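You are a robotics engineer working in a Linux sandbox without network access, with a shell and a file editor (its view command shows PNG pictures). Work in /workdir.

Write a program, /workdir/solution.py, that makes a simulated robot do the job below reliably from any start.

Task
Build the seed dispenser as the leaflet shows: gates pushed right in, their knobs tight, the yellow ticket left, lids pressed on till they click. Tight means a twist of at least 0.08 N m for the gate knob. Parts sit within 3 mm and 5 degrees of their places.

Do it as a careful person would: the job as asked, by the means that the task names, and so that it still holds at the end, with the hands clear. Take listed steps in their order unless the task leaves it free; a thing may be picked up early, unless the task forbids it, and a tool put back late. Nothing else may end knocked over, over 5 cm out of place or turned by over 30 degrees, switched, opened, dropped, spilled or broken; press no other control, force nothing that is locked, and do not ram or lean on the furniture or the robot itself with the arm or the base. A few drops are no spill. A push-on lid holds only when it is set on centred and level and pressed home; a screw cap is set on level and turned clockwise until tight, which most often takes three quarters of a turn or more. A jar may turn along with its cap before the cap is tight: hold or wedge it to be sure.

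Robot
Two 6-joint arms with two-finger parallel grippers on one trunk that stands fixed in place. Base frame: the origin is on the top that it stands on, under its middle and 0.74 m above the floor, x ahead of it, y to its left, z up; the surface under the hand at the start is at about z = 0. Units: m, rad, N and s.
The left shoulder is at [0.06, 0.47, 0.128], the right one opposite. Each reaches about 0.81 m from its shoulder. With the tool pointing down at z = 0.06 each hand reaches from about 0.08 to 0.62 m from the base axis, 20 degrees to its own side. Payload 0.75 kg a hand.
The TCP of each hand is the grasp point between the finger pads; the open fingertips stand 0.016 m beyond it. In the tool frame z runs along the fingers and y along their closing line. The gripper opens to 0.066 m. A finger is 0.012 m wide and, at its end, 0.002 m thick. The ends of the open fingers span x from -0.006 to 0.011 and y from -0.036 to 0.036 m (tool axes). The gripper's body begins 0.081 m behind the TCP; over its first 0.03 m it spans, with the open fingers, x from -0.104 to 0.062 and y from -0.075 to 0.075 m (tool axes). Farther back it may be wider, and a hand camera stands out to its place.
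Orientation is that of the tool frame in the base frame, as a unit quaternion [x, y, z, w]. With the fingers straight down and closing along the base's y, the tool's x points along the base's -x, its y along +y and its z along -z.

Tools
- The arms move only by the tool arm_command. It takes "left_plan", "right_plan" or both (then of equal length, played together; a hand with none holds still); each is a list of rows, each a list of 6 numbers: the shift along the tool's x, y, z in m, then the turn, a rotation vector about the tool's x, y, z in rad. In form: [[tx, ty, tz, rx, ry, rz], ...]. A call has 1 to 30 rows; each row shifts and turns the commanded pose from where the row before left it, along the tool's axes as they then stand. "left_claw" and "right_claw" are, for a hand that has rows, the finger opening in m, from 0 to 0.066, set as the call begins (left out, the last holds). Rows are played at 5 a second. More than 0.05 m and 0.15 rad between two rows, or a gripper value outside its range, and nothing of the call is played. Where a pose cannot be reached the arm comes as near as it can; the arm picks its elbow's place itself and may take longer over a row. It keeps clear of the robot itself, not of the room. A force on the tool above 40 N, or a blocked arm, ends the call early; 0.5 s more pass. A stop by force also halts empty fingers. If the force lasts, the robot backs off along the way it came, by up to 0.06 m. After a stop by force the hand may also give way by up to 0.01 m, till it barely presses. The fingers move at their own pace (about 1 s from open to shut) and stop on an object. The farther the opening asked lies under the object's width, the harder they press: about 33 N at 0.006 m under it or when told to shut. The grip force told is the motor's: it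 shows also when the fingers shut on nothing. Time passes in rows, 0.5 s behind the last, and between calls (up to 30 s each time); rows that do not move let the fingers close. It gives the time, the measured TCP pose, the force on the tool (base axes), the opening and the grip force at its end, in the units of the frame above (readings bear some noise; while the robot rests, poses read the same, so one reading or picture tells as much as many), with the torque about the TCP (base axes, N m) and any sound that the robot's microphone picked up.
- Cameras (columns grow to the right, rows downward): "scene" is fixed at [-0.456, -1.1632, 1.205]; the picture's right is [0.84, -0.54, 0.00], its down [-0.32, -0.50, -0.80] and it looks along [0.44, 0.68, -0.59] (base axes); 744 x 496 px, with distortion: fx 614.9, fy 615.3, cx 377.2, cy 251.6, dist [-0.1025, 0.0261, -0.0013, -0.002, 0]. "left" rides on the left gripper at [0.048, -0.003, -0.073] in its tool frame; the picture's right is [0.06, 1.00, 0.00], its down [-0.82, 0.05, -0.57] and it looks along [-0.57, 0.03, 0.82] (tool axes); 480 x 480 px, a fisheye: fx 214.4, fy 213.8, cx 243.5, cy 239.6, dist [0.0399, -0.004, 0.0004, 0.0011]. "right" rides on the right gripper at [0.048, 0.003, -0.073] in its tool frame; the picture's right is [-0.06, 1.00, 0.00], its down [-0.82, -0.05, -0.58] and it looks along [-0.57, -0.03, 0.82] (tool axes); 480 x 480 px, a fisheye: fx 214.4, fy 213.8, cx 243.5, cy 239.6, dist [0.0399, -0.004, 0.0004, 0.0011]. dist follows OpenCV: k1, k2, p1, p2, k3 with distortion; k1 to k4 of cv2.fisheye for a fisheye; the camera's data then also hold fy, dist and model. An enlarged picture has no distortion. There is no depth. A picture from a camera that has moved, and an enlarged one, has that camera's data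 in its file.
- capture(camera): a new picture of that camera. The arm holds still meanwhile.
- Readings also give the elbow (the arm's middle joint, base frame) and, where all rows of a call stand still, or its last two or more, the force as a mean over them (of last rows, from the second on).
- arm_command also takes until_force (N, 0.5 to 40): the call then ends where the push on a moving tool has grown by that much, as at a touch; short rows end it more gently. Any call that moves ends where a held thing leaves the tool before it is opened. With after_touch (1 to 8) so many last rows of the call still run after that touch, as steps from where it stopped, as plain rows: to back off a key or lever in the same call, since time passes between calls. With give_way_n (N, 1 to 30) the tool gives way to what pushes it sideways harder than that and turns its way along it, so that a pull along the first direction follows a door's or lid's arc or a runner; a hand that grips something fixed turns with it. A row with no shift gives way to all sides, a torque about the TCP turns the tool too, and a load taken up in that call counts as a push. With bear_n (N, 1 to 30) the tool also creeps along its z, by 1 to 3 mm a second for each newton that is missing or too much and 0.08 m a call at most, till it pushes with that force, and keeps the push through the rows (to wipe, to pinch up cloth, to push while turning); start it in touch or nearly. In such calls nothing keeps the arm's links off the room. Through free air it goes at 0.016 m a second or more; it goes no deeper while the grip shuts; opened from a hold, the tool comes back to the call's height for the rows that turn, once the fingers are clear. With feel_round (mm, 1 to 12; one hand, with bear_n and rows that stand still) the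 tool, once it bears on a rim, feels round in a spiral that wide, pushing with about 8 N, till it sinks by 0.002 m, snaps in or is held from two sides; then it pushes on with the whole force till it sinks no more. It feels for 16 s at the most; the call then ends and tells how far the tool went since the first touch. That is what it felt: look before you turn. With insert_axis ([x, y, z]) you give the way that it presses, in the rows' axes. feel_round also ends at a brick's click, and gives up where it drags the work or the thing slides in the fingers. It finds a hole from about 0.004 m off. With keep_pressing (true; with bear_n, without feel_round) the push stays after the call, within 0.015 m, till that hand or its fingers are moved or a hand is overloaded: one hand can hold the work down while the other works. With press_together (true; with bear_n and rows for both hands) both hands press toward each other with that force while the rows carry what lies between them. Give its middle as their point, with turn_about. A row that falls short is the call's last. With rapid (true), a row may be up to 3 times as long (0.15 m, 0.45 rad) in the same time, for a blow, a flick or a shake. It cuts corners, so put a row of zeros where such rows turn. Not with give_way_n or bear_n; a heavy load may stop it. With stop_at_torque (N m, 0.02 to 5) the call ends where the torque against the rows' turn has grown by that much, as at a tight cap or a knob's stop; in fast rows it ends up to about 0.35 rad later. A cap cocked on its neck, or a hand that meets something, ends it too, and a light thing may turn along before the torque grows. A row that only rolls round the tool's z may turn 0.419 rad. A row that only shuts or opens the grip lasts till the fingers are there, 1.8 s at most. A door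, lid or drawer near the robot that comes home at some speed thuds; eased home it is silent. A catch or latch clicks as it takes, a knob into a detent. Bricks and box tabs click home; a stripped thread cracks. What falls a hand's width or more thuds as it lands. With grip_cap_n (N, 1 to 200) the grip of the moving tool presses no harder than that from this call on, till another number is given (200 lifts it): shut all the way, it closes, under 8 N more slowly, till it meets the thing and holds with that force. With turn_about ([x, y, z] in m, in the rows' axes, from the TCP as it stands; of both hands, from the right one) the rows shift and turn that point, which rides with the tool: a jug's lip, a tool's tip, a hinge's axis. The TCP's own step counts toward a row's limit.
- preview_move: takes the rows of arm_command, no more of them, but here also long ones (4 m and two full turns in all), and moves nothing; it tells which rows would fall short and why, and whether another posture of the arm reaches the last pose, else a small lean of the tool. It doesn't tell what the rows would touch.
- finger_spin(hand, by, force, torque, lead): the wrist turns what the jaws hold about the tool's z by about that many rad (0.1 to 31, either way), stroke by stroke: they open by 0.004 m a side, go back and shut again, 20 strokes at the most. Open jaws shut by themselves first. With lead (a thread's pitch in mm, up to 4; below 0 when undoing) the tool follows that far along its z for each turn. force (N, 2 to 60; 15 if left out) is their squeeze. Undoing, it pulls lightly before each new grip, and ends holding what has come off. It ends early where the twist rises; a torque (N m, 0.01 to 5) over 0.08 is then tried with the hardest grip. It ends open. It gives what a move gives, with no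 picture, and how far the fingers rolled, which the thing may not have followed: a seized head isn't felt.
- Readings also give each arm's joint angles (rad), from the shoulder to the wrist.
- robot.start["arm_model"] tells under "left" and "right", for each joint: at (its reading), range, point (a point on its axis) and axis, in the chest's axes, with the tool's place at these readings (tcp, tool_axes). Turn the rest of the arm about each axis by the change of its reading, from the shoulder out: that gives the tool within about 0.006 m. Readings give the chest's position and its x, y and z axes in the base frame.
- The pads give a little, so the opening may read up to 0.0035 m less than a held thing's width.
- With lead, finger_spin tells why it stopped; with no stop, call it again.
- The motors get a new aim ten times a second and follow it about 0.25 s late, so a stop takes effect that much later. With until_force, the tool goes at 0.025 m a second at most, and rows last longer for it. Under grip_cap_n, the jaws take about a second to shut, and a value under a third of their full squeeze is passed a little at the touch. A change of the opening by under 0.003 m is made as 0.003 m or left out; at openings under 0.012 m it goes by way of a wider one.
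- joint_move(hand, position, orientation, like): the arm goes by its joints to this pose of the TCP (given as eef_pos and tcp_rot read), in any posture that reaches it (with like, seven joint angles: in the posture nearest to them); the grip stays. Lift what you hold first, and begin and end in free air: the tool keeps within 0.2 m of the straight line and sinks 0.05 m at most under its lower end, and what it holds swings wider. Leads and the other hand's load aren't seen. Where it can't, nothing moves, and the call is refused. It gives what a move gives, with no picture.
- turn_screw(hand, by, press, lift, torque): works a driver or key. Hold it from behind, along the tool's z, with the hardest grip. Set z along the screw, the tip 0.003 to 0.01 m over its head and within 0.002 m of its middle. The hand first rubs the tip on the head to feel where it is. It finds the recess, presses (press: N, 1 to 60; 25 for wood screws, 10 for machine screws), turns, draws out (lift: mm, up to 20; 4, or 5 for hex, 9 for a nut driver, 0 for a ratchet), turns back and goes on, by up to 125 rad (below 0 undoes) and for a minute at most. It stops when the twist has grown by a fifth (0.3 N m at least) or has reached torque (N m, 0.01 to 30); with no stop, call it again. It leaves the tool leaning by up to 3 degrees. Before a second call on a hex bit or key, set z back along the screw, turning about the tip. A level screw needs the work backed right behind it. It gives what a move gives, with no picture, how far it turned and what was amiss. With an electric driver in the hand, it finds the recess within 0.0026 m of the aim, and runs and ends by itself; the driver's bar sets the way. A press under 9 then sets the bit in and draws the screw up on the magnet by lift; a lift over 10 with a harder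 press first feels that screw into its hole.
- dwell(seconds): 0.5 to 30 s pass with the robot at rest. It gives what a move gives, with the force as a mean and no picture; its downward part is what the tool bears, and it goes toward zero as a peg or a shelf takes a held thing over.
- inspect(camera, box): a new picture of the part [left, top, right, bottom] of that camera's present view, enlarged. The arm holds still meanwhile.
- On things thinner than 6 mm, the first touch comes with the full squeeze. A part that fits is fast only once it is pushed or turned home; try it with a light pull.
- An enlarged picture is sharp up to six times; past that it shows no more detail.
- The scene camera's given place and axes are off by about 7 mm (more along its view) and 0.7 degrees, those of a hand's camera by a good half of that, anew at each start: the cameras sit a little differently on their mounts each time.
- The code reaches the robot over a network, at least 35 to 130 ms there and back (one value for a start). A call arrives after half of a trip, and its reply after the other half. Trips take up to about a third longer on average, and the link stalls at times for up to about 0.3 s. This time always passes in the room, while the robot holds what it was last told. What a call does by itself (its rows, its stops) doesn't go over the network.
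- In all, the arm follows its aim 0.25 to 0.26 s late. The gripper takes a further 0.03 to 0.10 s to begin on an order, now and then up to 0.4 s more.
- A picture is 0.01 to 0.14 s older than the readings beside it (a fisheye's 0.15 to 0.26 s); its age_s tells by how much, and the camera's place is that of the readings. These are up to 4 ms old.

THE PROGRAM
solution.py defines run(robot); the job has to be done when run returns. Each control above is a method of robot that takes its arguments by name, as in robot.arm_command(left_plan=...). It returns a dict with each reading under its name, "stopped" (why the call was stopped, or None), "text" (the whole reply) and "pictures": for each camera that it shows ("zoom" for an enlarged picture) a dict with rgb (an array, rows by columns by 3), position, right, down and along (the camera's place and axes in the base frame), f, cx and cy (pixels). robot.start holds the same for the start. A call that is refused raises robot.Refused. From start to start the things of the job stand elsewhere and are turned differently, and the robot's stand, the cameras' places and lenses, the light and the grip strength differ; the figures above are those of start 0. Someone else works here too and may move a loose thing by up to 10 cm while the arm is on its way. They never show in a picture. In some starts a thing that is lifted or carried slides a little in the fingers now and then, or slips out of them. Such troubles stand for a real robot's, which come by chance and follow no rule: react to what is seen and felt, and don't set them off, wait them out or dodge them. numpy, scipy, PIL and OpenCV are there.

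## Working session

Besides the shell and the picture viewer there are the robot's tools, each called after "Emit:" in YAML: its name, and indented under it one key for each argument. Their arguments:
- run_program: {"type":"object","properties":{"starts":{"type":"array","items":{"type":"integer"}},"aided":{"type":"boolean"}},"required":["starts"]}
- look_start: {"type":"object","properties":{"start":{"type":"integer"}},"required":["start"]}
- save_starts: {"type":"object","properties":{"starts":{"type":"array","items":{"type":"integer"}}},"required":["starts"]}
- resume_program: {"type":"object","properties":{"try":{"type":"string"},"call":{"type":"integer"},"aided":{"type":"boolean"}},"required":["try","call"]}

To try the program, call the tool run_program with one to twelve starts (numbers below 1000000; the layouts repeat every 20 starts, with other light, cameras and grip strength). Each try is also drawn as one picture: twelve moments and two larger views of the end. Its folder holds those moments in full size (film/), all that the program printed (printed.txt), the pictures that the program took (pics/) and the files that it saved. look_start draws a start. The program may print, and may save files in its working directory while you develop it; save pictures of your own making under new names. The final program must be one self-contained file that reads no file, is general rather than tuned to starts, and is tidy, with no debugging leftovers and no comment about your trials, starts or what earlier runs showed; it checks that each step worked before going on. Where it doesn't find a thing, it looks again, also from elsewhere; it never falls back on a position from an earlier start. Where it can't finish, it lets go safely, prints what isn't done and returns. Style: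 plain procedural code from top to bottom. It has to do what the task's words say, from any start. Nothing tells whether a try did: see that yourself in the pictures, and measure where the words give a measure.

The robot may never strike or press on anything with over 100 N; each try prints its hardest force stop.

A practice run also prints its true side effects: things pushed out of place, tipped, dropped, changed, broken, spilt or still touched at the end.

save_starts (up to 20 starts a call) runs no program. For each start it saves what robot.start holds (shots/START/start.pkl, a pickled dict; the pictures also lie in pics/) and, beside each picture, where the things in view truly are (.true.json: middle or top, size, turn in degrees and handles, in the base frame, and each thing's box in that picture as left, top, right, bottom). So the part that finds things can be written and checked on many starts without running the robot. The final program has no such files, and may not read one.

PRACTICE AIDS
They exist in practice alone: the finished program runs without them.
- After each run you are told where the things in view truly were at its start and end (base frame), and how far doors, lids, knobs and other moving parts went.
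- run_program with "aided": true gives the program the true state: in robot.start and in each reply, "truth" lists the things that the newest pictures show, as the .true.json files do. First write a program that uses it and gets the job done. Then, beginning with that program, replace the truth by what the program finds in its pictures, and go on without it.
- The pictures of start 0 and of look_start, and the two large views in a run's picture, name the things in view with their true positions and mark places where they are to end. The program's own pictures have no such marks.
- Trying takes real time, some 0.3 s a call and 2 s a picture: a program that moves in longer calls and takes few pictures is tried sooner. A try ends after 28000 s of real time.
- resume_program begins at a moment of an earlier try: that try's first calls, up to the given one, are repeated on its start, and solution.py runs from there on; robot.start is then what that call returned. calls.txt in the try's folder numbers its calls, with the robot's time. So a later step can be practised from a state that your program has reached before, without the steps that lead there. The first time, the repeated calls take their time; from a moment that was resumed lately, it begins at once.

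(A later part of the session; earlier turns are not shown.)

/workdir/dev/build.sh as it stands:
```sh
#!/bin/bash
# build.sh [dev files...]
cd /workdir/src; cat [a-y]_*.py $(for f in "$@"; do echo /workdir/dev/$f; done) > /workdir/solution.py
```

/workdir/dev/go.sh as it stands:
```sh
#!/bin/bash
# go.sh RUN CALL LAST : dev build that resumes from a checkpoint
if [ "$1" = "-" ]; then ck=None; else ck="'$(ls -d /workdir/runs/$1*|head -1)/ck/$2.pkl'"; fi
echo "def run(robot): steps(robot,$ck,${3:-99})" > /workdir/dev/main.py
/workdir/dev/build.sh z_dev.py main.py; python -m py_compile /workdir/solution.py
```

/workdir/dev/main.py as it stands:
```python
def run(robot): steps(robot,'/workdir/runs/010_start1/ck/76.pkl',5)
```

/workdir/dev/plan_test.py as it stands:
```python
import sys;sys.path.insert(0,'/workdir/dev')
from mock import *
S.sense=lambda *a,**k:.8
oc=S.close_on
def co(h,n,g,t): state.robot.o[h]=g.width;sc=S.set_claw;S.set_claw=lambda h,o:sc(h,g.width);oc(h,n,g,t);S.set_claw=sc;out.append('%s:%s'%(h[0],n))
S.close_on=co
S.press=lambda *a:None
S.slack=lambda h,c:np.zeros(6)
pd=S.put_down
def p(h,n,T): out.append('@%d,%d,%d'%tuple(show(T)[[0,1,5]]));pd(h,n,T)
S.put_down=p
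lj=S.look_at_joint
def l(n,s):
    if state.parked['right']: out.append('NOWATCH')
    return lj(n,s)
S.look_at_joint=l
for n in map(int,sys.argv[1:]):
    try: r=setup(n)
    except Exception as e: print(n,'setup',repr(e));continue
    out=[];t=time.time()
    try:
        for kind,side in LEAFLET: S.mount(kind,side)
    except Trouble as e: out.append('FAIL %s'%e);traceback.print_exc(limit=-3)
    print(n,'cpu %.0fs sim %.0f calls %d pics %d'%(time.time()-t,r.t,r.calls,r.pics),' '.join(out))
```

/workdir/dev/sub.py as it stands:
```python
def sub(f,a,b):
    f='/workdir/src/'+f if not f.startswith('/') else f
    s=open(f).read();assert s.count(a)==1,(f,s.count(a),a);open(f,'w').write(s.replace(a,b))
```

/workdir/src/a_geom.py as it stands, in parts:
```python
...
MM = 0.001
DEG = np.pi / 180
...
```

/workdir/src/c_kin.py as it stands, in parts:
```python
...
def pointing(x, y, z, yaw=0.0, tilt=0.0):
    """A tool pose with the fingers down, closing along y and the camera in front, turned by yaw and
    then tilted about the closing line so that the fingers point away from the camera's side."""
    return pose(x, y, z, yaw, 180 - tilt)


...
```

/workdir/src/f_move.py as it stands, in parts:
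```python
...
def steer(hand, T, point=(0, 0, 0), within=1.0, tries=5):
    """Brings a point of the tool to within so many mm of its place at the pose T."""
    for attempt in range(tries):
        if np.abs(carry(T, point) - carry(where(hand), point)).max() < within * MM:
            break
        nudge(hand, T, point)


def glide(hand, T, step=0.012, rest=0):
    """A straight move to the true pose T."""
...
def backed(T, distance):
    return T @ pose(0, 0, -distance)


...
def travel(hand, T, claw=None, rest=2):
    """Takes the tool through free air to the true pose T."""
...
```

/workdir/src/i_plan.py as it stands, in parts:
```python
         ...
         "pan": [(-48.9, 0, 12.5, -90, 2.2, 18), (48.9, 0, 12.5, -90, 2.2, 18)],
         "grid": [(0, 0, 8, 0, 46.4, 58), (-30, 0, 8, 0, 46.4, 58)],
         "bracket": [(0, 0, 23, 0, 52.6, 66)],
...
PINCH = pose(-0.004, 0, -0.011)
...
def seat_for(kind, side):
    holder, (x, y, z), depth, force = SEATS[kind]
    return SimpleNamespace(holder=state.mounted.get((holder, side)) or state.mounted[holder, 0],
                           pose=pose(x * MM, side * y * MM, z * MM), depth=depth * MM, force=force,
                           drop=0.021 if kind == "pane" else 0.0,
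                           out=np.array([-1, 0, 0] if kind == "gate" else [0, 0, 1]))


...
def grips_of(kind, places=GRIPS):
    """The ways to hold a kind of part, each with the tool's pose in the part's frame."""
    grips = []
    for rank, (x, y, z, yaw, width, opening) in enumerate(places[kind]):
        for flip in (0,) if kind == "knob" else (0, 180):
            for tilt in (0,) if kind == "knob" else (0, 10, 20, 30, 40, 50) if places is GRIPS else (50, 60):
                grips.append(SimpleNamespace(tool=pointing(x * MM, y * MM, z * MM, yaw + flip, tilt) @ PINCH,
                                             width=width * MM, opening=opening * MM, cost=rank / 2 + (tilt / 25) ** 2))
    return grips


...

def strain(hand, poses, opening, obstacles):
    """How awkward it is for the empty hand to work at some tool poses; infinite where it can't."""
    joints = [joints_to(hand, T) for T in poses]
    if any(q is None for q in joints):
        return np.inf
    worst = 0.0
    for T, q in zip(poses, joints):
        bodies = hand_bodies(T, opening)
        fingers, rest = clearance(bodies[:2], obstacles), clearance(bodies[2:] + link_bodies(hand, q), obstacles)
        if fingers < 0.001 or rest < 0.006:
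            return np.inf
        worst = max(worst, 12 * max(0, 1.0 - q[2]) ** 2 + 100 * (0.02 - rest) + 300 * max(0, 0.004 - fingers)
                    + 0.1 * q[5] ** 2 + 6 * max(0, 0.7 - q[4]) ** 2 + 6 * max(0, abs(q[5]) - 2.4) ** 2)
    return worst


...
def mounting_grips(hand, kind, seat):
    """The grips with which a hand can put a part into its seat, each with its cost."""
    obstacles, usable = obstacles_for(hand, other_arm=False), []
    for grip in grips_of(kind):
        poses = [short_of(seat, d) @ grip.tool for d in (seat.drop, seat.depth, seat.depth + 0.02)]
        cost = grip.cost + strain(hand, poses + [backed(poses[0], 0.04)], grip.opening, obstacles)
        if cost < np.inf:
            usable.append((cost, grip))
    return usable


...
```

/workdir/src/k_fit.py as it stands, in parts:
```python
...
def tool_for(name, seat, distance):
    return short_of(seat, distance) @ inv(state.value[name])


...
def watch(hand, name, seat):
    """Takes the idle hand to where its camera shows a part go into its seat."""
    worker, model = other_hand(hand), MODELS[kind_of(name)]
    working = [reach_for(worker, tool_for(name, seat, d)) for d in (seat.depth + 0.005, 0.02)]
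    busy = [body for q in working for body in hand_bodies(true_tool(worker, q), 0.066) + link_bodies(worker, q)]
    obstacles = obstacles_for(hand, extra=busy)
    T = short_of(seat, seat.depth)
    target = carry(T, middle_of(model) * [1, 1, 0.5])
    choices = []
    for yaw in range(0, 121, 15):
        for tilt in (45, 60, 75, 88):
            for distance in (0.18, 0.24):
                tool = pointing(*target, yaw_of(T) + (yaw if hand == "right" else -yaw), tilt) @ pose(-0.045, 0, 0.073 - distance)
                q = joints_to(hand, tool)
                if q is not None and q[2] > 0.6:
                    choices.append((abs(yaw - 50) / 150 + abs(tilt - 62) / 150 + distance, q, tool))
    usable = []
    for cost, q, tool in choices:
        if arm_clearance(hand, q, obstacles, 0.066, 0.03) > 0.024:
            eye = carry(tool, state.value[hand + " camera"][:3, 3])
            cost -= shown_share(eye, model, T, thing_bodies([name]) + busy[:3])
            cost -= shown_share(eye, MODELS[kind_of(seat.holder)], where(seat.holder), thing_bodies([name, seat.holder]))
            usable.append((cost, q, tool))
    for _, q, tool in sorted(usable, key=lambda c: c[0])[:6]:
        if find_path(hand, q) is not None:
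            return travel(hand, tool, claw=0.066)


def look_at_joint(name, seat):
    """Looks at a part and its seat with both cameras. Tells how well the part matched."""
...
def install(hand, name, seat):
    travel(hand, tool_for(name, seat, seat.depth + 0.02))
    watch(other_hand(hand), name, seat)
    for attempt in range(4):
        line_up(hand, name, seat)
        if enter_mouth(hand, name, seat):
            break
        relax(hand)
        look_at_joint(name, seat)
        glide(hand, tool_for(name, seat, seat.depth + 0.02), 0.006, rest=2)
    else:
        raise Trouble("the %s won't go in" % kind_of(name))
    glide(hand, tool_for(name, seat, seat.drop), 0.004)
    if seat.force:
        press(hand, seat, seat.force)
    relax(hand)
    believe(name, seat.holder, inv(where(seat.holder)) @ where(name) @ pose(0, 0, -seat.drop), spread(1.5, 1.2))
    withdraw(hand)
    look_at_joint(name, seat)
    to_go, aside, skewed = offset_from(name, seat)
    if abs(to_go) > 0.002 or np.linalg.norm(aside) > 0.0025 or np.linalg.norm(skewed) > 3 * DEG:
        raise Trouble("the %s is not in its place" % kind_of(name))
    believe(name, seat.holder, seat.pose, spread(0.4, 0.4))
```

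```bash
cd /workdir; grep -v accept runs/015_start1/printed.txt | cut -c1-170 | head -50; python - <<'E'
import sys;sys.path.insert(0,'/workdir/dev')
from sub import sub
sub('/workdir/src/i_plan.py','''drop=0.021 if kind == "pane" else 0.0,
''','''drop=0.021 if kind == "pane" else 0.0, approach=0.135 if kind in ("pan", "grid") else depth * MM + 0.02,
''')
sub('/workdir/src/i_plan.py','''(seat.drop, seat.depth, seat.depth + 0.02)''','''(seat.drop, seat.depth, seat.approach)''')
sub('/workdir/src/k_fit.py','''    travel(hand, tool_for(name, seat, seat.depth + 0.02))
''','''    travel(hand, tool_for(name, seat, seat.approach))
    if seat.approach > seat.depth + 0.03:
        look_at_joint(name, seat)
        steer(hand, tool_for(name, seat, seat.approach - 0.005), within=2)
        glide(hand, tool_for(name, seat, seat.depth + 0.027), 0.008)
''')
E
dev/build.sh; python dev/plan_test.py 1 0 2 3 2>&1 | grep -v "^ *[~^]*$" | tail -30; dev/go.sh 015 161 5
```

```text
[76 88s] STEP panel -1
[77 90s] GRASP left panel 1 grip [ 0.  0. 98.] yaw 0 tilt 30 [455. 435.   6.  -0.  -0.  23.]
[87 100s]   opening 11.1 grip 32.7
[89 103s]   in hand [ 0.   0.  -0.6  0.6 -0.  -0.2]
[89 103s] CHECKPOINT holding panel 1 call 89 real 16 cpu 1
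[90 109s]     mv go 42.9 aside [-1.   1.7  0. ] turn [ 0.5  0.1 -0. ] F [-2.4, 5.1, -0.9] M [0.05, 0.04, 0.01] e [-0.1 -0.  -0.1  0.1 -0.3  0.1] op 11.1
[93 115s]   LOOK panel 1 m=0.72 go 42.3 aside [-0.1  0.6  0. ] turn [ 0.4  0.1 -0.4]
[94 116s]     mv go 35.8 aside [-0.6 -1.   0. ] turn [ 0.1  0.1 -0.4] F [4.6, -7.5, -0.1] M [0.07, 0.07, 0.05] e [-0.1 -1.3  0.3  0.  -0.2  0.4] op 11.1
[95 117s]     mv go 30.1 aside [-1.  -0.5  0. ] turn [ 0.   0.3 -0.1] F [5.1, -8.8, 0.5] M [0.07, 0.08, 0.07] e [-0.2 -1.4  0.1 -0.1 -0.   0.1] op 11.1
[97 117s]   LOOK panel 1 m=0.76 go 30.4 aside [-0.6 -0.4  0. ] turn [ 0.1  0.2 -0.3]
[98 118s]     mv go 30.3 aside [-0.4 -0.   0. ] turn [ 0.1  0.2 -0.3] F [4.7, -8.7, 0.1] M [0.11, 0.07, 0.08] e [-0.3 -1.4  0.1 -0.1 -0.1  0.1] op 11.1
[99 119s]     mv go 29.7 aside [1.  0.2 0. ] turn [ 0.   0.2 -0.3] F [4.5, -7.6, 0.3] M [0.07, 0.09, 0.05] e [-0.1 -1.3  0.3 -0.2 -0.2  0.4] op 11.1
[100 120s]     mv go 26.8 aside [ 0.9 -0.2  0. ] turn [-0.2  0.2  0.1] F [4.3, -7.8, 0.6] M [0.09, 0.11, 0.03] e [ 0.1 -1.4  0.6 -0.4 -0.3  0.3] op 11.1
[101 121s]     mv go 23.1 aside [-0.7 -0.5  0. ] turn [-0.2  0.2 -0. ] F [3.3, -8.6, 1.3] M [0.05, 0.04, 0.04] e [-0.  -1.4  0.5 -0.3 -0.2  0.2] op 11.1
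[102 122s]     mv go 21.6 aside [-0.5 -0.5  0. ] turn [-0.1  0.1 -0.2] F [4.8, -9.6, -0.3] M [0.01, 0.04, 0.02] e [-0.2 -1.4  0.3 -0.2 -0.1  0.2] op 11.1
[103 122s]     mv go 19.6 aside [-0.4 -0.6  0. ] turn [-0.2  0.1 -0.3] F [4.8, -8.6, 0.4] M [0.02, 0.02, 0.02] e [-0.2 -1.4  0.3 -0.2  0.   0.2] op 11.1
[103 122s] ENTER panel 1 True go 19.6 aside [-0.4 -0.6  0. ] turn [-0.2  0.1 -0.3]
[104 124s]     mv go 0.9 aside [-0.5 -0.   0. ] turn [ 0.  -0.1 -0.1] F [-1.6, 2.3, 1.8] M [-0.26, -0.17, -0.14] e [-0.3  0.2  0.2 -0.1  0.1  0.2] op 11.1
[105 125s]     mv go 0.7 aside [ 0.9 -1.1  0. ] turn [-0.  -0.6 -0.2] F [-1.6, -1.8, 9.2] M [0.19, 0.26, 0.07] e [-0.5  0.5  1.1  0.2 -0.8  0.5] op 11.1
[106 126s]     mv go 0.7 aside [ 1.1 -1.1  0. ] turn [ 0.1 -0.8 -0.2] F [-2.1, 5.1, -1.4] M [-0.25, -0.14, -0.1] e [-0.1 -0.  -0.   0.2 -0.  -0.1] op 11.1
[111 131s]   LOOK panel 1 m=0.77 go 0.8 aside [-0.2 -0.8  0. ] turn [ 0.1 -0.3 -0.3]
[111 131s] CHECKPOINT done panel -1 call 111 real 51 cpu 2
[111 131s] STEP panel 1
[113 142s] GRASP left panel 2 grip [ 0.  0. 98.] yaw 0 tilt 0 [473. 391.   6.   0.  -0.  23.]
[123 152s]   opening 11.1 grip 33.3
[125 155s]   in hand [-0.5  0.  -1.  -0.3  0.4  0. ]
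[125 155s] CHECKPOINT holding panel 2 call 125 real 71 cpu 3
[126 158s]     mv go 43.8 aside [-1.3  2.   0. ] turn [0.1 0.  0.1] F [-3.6, 2.7, -2.6] M [-0.09, -0.08, -0.02] e [ 0.   0.4 -0.7  0.1  0.2 -0.1] op 11.1
[130 165s]   LOOK panel 2 m=0.81 go 43.2 aside [-2.4  3.   0. ] turn [0.  0.2 0.2]
[131 166s]     mv go 39.0 aside [1.1 0.3 0. ] turn [-0.2 -0.1  0. ] F [-2.5, 2.2, -1.4] M [0.06, 0.13, -0.02] e [ 0.1  0.5 -0.3 -0.1 -0.1 -0.1] op 11.1
[132 167s]     mv go 33.9 aside [ 0.6 -1.1  0. ] turn [-0.4 -0.3 -0.1] F [1.2, -1.2, 1.1] M [0.06, 0.08, -0.03] e [ 0.1  0.5 -0.1 -0.2 -0.   0.1] op 11.1
[134 167s]   LOOK panel 2 m=0.71 go 33.6 aside [ 0.6 -1.4  0. ] turn [-0.5 -0.3 -0.1]
[135 168s]     mv go 30.9 aside [ 0.4 -1.5  0. ] turn [-0.5 -0.2 -0.2] F [-0.4, -0.2, 1.3] M [0.05, 0.09, 0.03] e [-0.   0.4  0.2 -0.3 -0.1  0.2] op 11.1
[136 169s]     mv go 27.1 aside [-0.3 -0.1  0. ] turn [-0.3 -0.1 -0.1] F [0.7, -0.9, 1.3] M [0.08, 0.12, 0.02] e [-0.   0.4  0.  -0.3  0.1  0.2] op 11.1
[137 170s]     mv go 25.8 aside [1.1 1.8 0. ] turn [ 0.1 -0.3 -0.1] F [-1.9, 0.2, 0.0] M [-0.02, -0.04, -0.01] e [0.  0.4 0.  0.1 0.1 0.1] op 11.1
[138 171s]     mv go 25.2 aside [-0.2  0.4  0. ] turn [ 0.1 -0.2 -0.2] F [-0.7, 0.6, 0.1] M [0.1, 0.11, -0.03] e [ 0.1  0.5  0.2  0.1 -0.2  0.3] op 11.1
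[139 171s]     mv go 22.2 aside [ 0.6 -0.1  0. ] turn [ 0.1 -0.3 -0.2] F [-0.2, 0.8, 4.0] M [0.16, 0.26, -0.04] e [ 0.1  0.4  0.3  0.3 -0.2  0.3] op 11.1
[140 172s]     mv go 19.1 aside [0. 0. 0.] turn [ 0.1 -0.3  0. ] F [2.0, -1.0, 1.6] M [0.06, -0.01, 0.01] e [ 0.1  0.4  0.1  0.3 -0.   0.1] op 11.1
[140 172s] ENTER panel 2 True go 19.1 aside [0. 0. 0.] turn [ 0.1 -0.3  0. ]
[141 174s]     mv go 1.4 aside [-0.  -0.1  0. ] turn [-0.1 -0.   0. ] F [0.1, -0.4, 1.9] M [0.11, 0.12, 0.05] e [ 0.   0.6  0.2  0.3 -0.1 -0. ] op 11.1
[142 175s]     mv go -0.0 aside [ 0.7 -0.6  0. ] turn [-0.4 -0.4  0. ] F [-1.9, 2.0, 16.5] M [0.33, 0.32, -0.02] e [ 0.   1.2  0.5  0.3 -0.7  0. ] op 11.1
[143 176s]     mv go 0.1 aside [ 0.7 -0.8  0. ] turn [-0.4 -0.4 -0. ] F [-0.3, 0.7, 0.2] M [-0.1, -0.09, -0.01] e [-0.  0.  0. -0.  0.  0.] op 11.1
[148 180s]   LOOK panel 2 m=0.73 go 0.5 aside [-0.1 -0.1  0. ] turn [-0.2 -0.  -0.1]
[148 180s] CHECKPOINT done panel 1 call 148 real 100 cpu 4
[148 180s] STEP pan 0
[149 187s] GRASP left pan grip [49.  0. 12.] yaw -90 tilt 0 [418. 283.   0.   0.   0.  90.]
[159 198s]   opening 2.4 grip 32.9
[161 200s]   in hand [-0.1  0.2 -0.7 -0.8 -0.3  0.2]
[161 200s] CHECKPOINT holding pan call 161 real 117 cpu 5
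Traceback (most recent call last):
solution.Trouble: no hand can take the grid
Traceback (most recent call last):
  File "/workdir/dev/plan_test.py", line 22, in <module>
    for kind,side in LEAFLET: S.mount(kind,side)
  File "/workdir/solution.py", line 1588, in mount
    name = fetch(["ticket 1" if side > 0 else "ticket 2"] if kind == "ticket" else names, seat)
  File "/workdir/solution.py", line 1481, in fetch
    raise Trouble("no hand can take the " + kind)
solution.Trouble: no hand can take the grid
Traceback (most recent call last):
  File "/workdir/dev/plan_test.py", line 22, in <module>
    for kind,side in LEAFLET: S.mount(kind,side)
  File "/workdir/solution.py", line 1588, in mount
    name = fetch(["ticket 1" if side > 0 else "ticket 2"] if kind == "ticket" else names, seat)
  File "/workdir/solution.py", line 1481, in fetch
    raise Trouble("no hand can take the " + kind)
solution.Trouble: no hand can take the grid
Traceback (most recent call last):
  File "/workdir/dev/plan_test.py", line 22, in <module>
    for kind,side in LEAFLET: S.mount(kind,side)
  File "/workdir/solution.py", line 1588, in mount
    name = fetch(["ticket 1" if side > 0 else "ticket 2"] if kind == "ticket" else names, seat)
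  File "/workdir/solution.py", line 1481, in fetch
    raise Trouble("no hand can take the " + kind)
solution.Trouble: no hand can take the grid
1 cpu 6s sim 208 calls 133 pics 43 l:panel 1 l:panel 2 l:pan NOWATCH l:grid @140,150,-30 l:grid @140,150,-30 l:grid @140,150,-30 FAIL no hand can take the grid
0 cpu 4s sim 195 calls 130 pics 43 l:panel 2 l:panel 1 l:pan NOWATCH l:grid @415,350,60 l:grid @415,350,60 l:grid @415,350,60 FAIL no hand can take the grid
2 cpu 6s sim 206 calls 131 pics 43 l:panel 1 l:panel 2 l:pan NOWATCH l:grid @415,300,0 l:grid @415,300,0 l:grid @415,300,0 FAIL no hand can take the grid
3 cpu 6s sim 212 calls 133 pics 43 l:panel 2 l:panel 1 l:pan NOWATCH l:grid @340,300,0 l:grid @340,300,0 l:grid @340,300,0 FAIL no hand can take the grid
```

```bash
cd /workdir; python - <<'E'
import sys;sys.path.insert(0,'/workdir/dev')
from sub import sub
f='/workdir/src/i_plan.py'
sub(f,'"grid": [(0, 0, 8, 0, 46.4, 58), (-30, 0, 8, 0, 46.4, 58)]','"grid": [(0, 0, 8, 0, 46.4, 58), (-18, 0, 8, 0, 46.4, 58)]')
sub(f,'''                grips.append(SimpleNamespace(tool=pointing(x * MM, y * MM, z * MM, yaw + flip, tilt) @ PINCH,
''','''                height = z + 2.2 * np.sin(2 * tilt * DEG)
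                grips.append(SimpleNamespace(tool=pointing(x * MM, y * MM, height * MM, yaw + flip, tilt) @ PINCH,
''')
sub(f,'def strain(hand, poses, opening, obstacles):','def strain(hand, poses, opening, obstacles, margin=0.007):')
sub(f,'rest < 0.006','rest < margin')
sub(f,'[backed(poses[0], 0.04)], grip.opening, obstacles)','[backed(poses[0], 0.04)], grip.opening, obstacles, 0.002)')
sub('/workdir/src/k_fit.py','for distance in (0.18, 0.24):','for distance in (0.18, 0.24, 0.3):')
sub('/workdir/src/k_fit.py','for tilt in (45, 60, 75, 88):','for tilt in (40, 55, 70, 85):')
E
dev/build.sh; python dev/plan_test.py 1 0 2 3 2>&1 | grep -v "^ *[~^]*$" | tail -30; dev/go.sh 015 161 5
```

```text
    raise Trouble("no hand can take the " + kind)
solution.Trouble: no hand can take the hopper
Traceback (most recent call last):
  File "/workdir/solution.py", line 1589, in mount
    name = fetch(["ticket 1" if side > 0 else "ticket 2"] if kind == "ticket" else names, seat)
  File "/workdir/solution.py", line 1469, in fetch
    hand_over(names[0], mounting)
  File "/workdir/solution.py", line 1453, in hand_over
    raise Trouble("the hands can't meet")
solution.Trouble: the hands can't meet
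Traceback (most recent call last):
  File "/workdir/solution.py", line 1589, in mount
    name = fetch(["ticket 1" if side > 0 else "ticket 2"] if kind == "ticket" else names, seat)
  File "/workdir/solution.py", line 1469, in fetch
    hand_over(names[0], mounting)
  File "/workdir/solution.py", line 1453, in hand_over
    raise Trouble("the hands can't meet")
solution.Trouble: the hands can't meet
Traceback (most recent call last):
  File "/workdir/dev/plan_test.py", line 22, in <module>
    for kind,side in LEAFLET: S.mount(kind,side)
  File "/workdir/solution.py", line 1589, in mount
    name = fetch(["ticket 1" if side > 0 else "ticket 2"] if kind == "ticket" else names, seat)
  File "/workdir/solution.py", line 1482, in fetch
    raise Trouble("no hand can take the " + kind)
solution.Trouble: no hand can take the hopper
1 cpu 31s sim 656 calls 396 pics 135 l:panel 1 l:panel 2 l:pan NOWATCH l:grid NOWATCH l:bracket r:spout 2 @190,25,30 l:spout 2 r:spout 1 @165,25,-30 l:spout 1 l:gate 1 l:gate 2 r:knob 2 @265,25,60 l:knob 2 r:knob 1 @265,25,60 l:knob 1 r:hopper 2 @315,0,0 l:hopper 2 FAIL no hand can take the hopper
0 cpu 23s sim 678 calls 415 pics 142 l:panel 2 l:panel 1 l:pan NOWATCH l:grid NOWATCH l:bracket l:spout 2 r:spout 1 @265,25,0 l:spout 1 l:gate 2 l:gate 1 r:knob 2 @265,-25,0 l:knob 2 r:knob 1 @265,-25,0 l:knob 1 l:hopper 1 r:hopper 2 @265,-25,-30 l:hopper 2 r:pane 1 FAIL the hands can't meet
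2 cpu 25s sim 718 calls 431 pics 147 l:panel 2 l:panel 1 l:pan NOWATCH l:grid NOWATCH l:bracket l:spout 1 r:spout 2 @165,25,0 l:spout 2 l:gate 2 l:gate 1 r:knob 2 @265,25,60 l:knob 2 r:knob 1 @265,25,60 l:knob 1 r:hopper 2 @315,0,0 l:hopper 2 r:hopper 1 @265,25,0 l:hopper 1 r:pane 1 FAIL the hands can't meet
3 cpu 31s sim 630 calls 379 pics 130 l:panel 2 l:panel 1 l:pan NOWATCH l:grid NOWATCH l:bracket l:spout 1 r:spout 2 @265,0,0 l:spout 2 l:gate 2 l:gate 1 r:knob 2 @265,25,60 l:knob 2 r:knob 1 @265,25,60 l:knob 1 r:hopper 2 @315,0,0 l:hopper 2 FAIL no hand can take the hopper
```

Emit:
resume_program:
  try: "015_start1"
  call: 161

```text
start 1: the program ran to its end; ended at 200 s after 0 calls; force stops 0; side effects: dsp tray is still touched; picture: runs/016_start1/film.png
truly, at the start (base frame, m): dispenser foot middle [0.421, 0.105, 0.018], turned -88.0 degrees; bin bracket middle [0.247, 0.308, 0.024], turned -114.0 degrees; spill pan middle [0.415, 0.282, 0.009], turned 0.0 degrees; spill grid middle [0.6, 0.226, 0.007], turned -109.0 degrees; side panel middle [0.451, 0.434, 0.062], turned -67.0 degrees; spout housing middle [0.361, -0.05, 0.032], turned -80.0 degrees; slide gate middle [0.273, 0.138, 0.014], turned -105.0 degrees; seed hopper middle [0.489, -0.049, 0.058], turned -91.0 degrees; hopper pane middle [0.449, -0.253, 0.037], turned -86.0 degrees; chia price ticket middle [0.37, -0.258, 0.029], turned -86.0 degrees; side panel middle [0.469, 0.39, 0.062], turned -67.0 degrees; spout housing middle [0.367, -0.147, 0.032], turned -98.0 degrees; slide gate middle [0.268, 0.064, 0.014], turned -90.0 degrees; seed hopper middle [0.469, -0.141, 0.058], turned -96.0 degrees; hopper pane middle [0.489, -0.25, 0.037], turned -86.0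 degrees; flax price ticket middle [0.41, -0.256, 0.029], turned -86.0 degrees
truly, at the end (base frame, m): dispenser foot middle [0.421, 0.105, 0.018], turned -88.0 degrees; bin bracket middle [0.247, 0.308, 0.024], turned -114.0 degrees; spill pan middle [0.411, 0.285, 0.043], turned 0.0 degrees; spill grid middle [0.6, 0.226, 0.007], turned -109.0 degrees; side panel middle [0.424, 0.021, 0.068], turned -88.0 degrees; spout housing middle [0.361, -0.05, 0.032], turned -80.0 degrees; slide gate middle [0.273, 0.138, 0.014], turned -105.0 degrees; seed hopper middle [0.489, -0.049, 0.058], turned -91.0 degrees; hopper pane middle [0.449, -0.253, 0.037], turned -86.0 degrees; chia price ticket middle [0.37, -0.258, 0.029], turned -86.0 degrees; side panel middle [0.417, 0.189, 0.068], turned -88.0 degrees; spout housing middle [0.367, -0.147, 0.032], turned -98.0 degrees; slide gate middle [0.268, 0.064, 0.014], turned -90.0 degrees; seed hopper middle [0.469, -0.141, 0.058], turned -96.0 degrees; hopper pane middle [0.489, -0.25, 0.037], turned -86.0 degrees; flax price ticket middle [0.41, -0.256, 0.029], turned -86.0 degrees
[161 200s] CHECKPOINT holding pan call 161 real 99 cpu 0
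Traceback (most recent call last):
  File "solution.py", line 1724, in steps
    n=held_in('left')[0];install('left',n,seat_for(kind,side));state.mounted[kind,side]=n;checkpoint('done')
                         ~~~~~~~^^^^^^^^^^^^^^^^^^^^^^^^^^^^^^
  File "solution.py", line 1700, in g
    r=f(*a,**k)
  File "solution.py", line 1595, in install
    travel(hand, tool_for(name, seat, seat.approach))
    ~~~~~~^^^^^^^^^^^^^^^^^^^^^^^^^^^^^^^^^^^^^^^^^^^
  File "solution.py", line 917, in travel
    goal = reach_for(hand, T)
  File "solution.py", line 729, in reach_for
    raise Trouble("the %s arm can't reach where it has to" % hand)
<run_path>.Trouble: the left arm can't reach where it has to
[161 200s] END real 99 cpu 0
```

```bash
cd /workdir && ls -la . src dev runs && wc -l src/*.py && cat dev/build.sh dev/go.sh
```

```text
.:
total 120
drwxr-xr-x  9 agent agent  4096 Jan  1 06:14 .
drwxr-xr-x 22 root  root   4096 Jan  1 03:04 ..
drwxr-xr-x  2 agent agent  4096 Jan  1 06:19 __pycache__
drwxr-xr-x  2 agent agent  4096 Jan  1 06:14 dev
drwxr-xr-x  2 agent agent  4096 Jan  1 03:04 pics
drwxr-xr-x 17 agent agent  4096 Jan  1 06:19 runs
drwxr-xr-x 22 agent agent  4096 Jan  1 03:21 shots
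-rw-r--r--  1 agent agent 78693 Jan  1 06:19 solution.py
drwxr-xr-x  2 agent agent  4096 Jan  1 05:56 src
drwxr-xr-x  3 agent agent  4096 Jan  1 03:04 start0

dev:
total 428
drwxr-xr-x 2 agent agent   4096 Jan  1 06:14 .
drwxr-xr-x 9 agent agent   4096 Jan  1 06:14 ..
-rw-r--r-- 1 agent agent   2714 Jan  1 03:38 base.py
-rwxr-xr-x 1 agent agent    141 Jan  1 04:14 build.sh
-rw-r--r-- 1 agent agent 140112 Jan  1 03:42 cal1.pkl
-rw-r--r-- 1 agent agent 112105 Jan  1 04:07 cal2.pkl
-rw-r--r-- 1 agent agent  11262 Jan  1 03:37 edge.py
-rw-r--r-- 1 agent agent   3297 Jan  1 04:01 exp1.py
-rw-r--r-- 1 agent agent    714 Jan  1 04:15 exp2.py
-rw-r--r-- 1 agent agent    636 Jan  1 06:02 exp3.py
-rw-r--r-- 1 agent agent   1851 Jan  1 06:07 exp4.py
-rw-r--r-- 1 agent agent   6081 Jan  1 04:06 geom.py
-rwxr-xr-x 1 agent agent    325 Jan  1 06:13 go.sh
-rw-r--r-- 1 agent agent    351 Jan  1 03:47 gridv.py
-rw-r--r-- 1 agent agent    959 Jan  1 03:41 kin.py
-rw-r--r-- 1 agent agent     69 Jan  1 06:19 main.py
-rw-r--r-- 1 agent agent   2977 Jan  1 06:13 mock.py
-rw-r--r-- 1 agent agent   3744 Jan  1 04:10 models0.py
-rw-r--r-- 1 agent agent    692 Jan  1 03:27 mont.py
-rwxr-xr-x 1 agent agent    222 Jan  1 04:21 ov.sh
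-rw-r--r-- 1 agent agent   2118 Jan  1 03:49 par.json
-rw-r--r-- 1 agent agent   2199 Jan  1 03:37 pfit.py
-rw-r--r-- 1 agent agent    916 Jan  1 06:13 plan_test.py
-rw-r--r-- 1 agent agent    165 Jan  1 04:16 sub.py
-rw-r--r-- 1 agent agent    839 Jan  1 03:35 t1.py
-rw-r--r-- 1 agent agent   1579 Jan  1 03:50 t10.py
-rw-r--r-- 1 agent agent    543 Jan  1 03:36 t2.py
-rw-r--r-- 1 agent agent    783 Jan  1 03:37 t3.py
-rw-r--r-- 1 agent agent   2060 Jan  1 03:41 t4.py
-rw-r--r-- 1 agent agent    412 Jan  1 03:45 t5.py
-rw-r--r-- 1 agent agent    650 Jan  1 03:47 t6.py
-rw-r--r-- 1 agent agent   2887 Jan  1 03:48 t7.py
-rw-r--r-- 1 agent agent   1022 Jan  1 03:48 t8.py
-rw-r--r-- 1 agent agent   1388 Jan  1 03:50 t9.py
-rw-r--r-- 1 agent agent   1738 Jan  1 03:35 tools.py
-rw-r--r-- 1 agent agent    514 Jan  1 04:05 u1.py
-rw-r--r-- 1 agent agent   1667 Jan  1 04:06 u2.py
-rw-r--r-- 1 agent agent   1208 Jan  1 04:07 u3.py
-rw-r--r-- 1 agent agent   1599 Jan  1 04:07 u4.py
-rw-r--r-- 1 agent agent   1874 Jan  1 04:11 u5.py
-rw-r--r-- 1 agent agent   2554 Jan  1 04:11 u6.py
-rw-r--r-- 1 agent agent   5995 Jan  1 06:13 z_dev.py

runs:
total 68
drwxr-xr-x 17 agent agent 4096 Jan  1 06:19 .
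drwxr-xr-x  9 agent agent 4096 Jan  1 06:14 ..
drwxr-xr-x  3 agent agent 4096 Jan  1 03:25 002_start1
drwxr-xr-x  4 agent agent 4096 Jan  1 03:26 003_start1
drwxr-xr-x  4 agent agent 4096 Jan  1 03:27 004_start1
drwxr-xr-x  4 agent agent 4096 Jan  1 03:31 005_start1
drwxr-xr-x  4 agent agent 4096 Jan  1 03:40 006_start1
drwxr-xr-x  4 agent agent 4096 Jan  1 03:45 007_start1
drwxr-xr-x  4 agent agent 4096 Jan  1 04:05 008_start1
drwxr-xr-x  4 agent agent 4096 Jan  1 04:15 009_start1
drwxr-xr-x  6 agent agent 4096 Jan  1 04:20 010_start1
drwxr-xr-x  6 agent agent 4096 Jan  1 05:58 011_start1
drwxr-xr-x  6 agent agent 4096 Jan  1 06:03 012_start1
drwxr-xr-x  4 agent agent 4096 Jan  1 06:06 013_start1
drwxr-xr-x  4 agent agent 4096 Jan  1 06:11 014_start1
drwxr-xr-x  6 agent agent 4096 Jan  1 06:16 015_start1
drwxr-xr-x  5 agent agent 4096 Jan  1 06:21 016_start1

src:
total 100
drwxr-xr-x 2 agent agent  4096 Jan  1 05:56 .
drwxr-xr-x 9 agent agent  4096 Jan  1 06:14 ..
-rw-r--r-- 1 agent agent  6412 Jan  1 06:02 a_geom.py
-rw-r--r-- 1 agent agent  4256 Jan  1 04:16 b_parts.py
-rw-r--r-- 1 agent agent  3544 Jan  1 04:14 c_kin.py
-rw-r--r-- 1 agent agent 11243 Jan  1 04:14 d_edge.py
-rw-r--r-- 1 agent agent  5970 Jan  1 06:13 e_belief.py
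-rw-r--r-- 1 agent agent  9590 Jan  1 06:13 f_move.py
-rw-r--r-- 1 agent agent  6002 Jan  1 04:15 g_look.py
-rw-r--r-- 1 agent agent  6098 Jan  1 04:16 h_find.py
-rw-r--r-- 1 agent agent  8089 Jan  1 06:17 i_plan.py
-rw-r--r-- 1 agent agent  5358 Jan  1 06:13 j_take.py
-rw-r--r-- 1 agent agent  6067 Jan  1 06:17 k_fit.py
  179 src/a_geom.py
   68 src/b_parts.py
   82 src/c_kin.py
  210 src/d_edge.py
  159 src/e_belief.py
  239 src/f_move.py
  128 src/g_look.py
  130 src/h_find.py
  147 src/i_plan.py
  142 src/j_take.py
  138 src/k_fit.py
 1622 total
#!/bin/bash
# build.sh [dev files...]
cd /workdir/src; cat [a-y]_*.py $(for f in "$@"; do echo /workdir/dev/$f; done) > /workdir/solution.py
#!/bin/bash
# go.sh RUN CALL LAST : dev build that resumes from a checkpoint
if [ "$1" = "-" ]; then ck=None; else ck="'$(ls -d /workdir/runs/$1*|head -1)/ck/$2.pkl'"; fi
echo "def run(robot): steps(robot,$ck,${3:-99})" > /workdir/dev/main.py
/workdir/dev/build.sh z_dev.py main.py; python -m py_compile /workdir/solution.py
```

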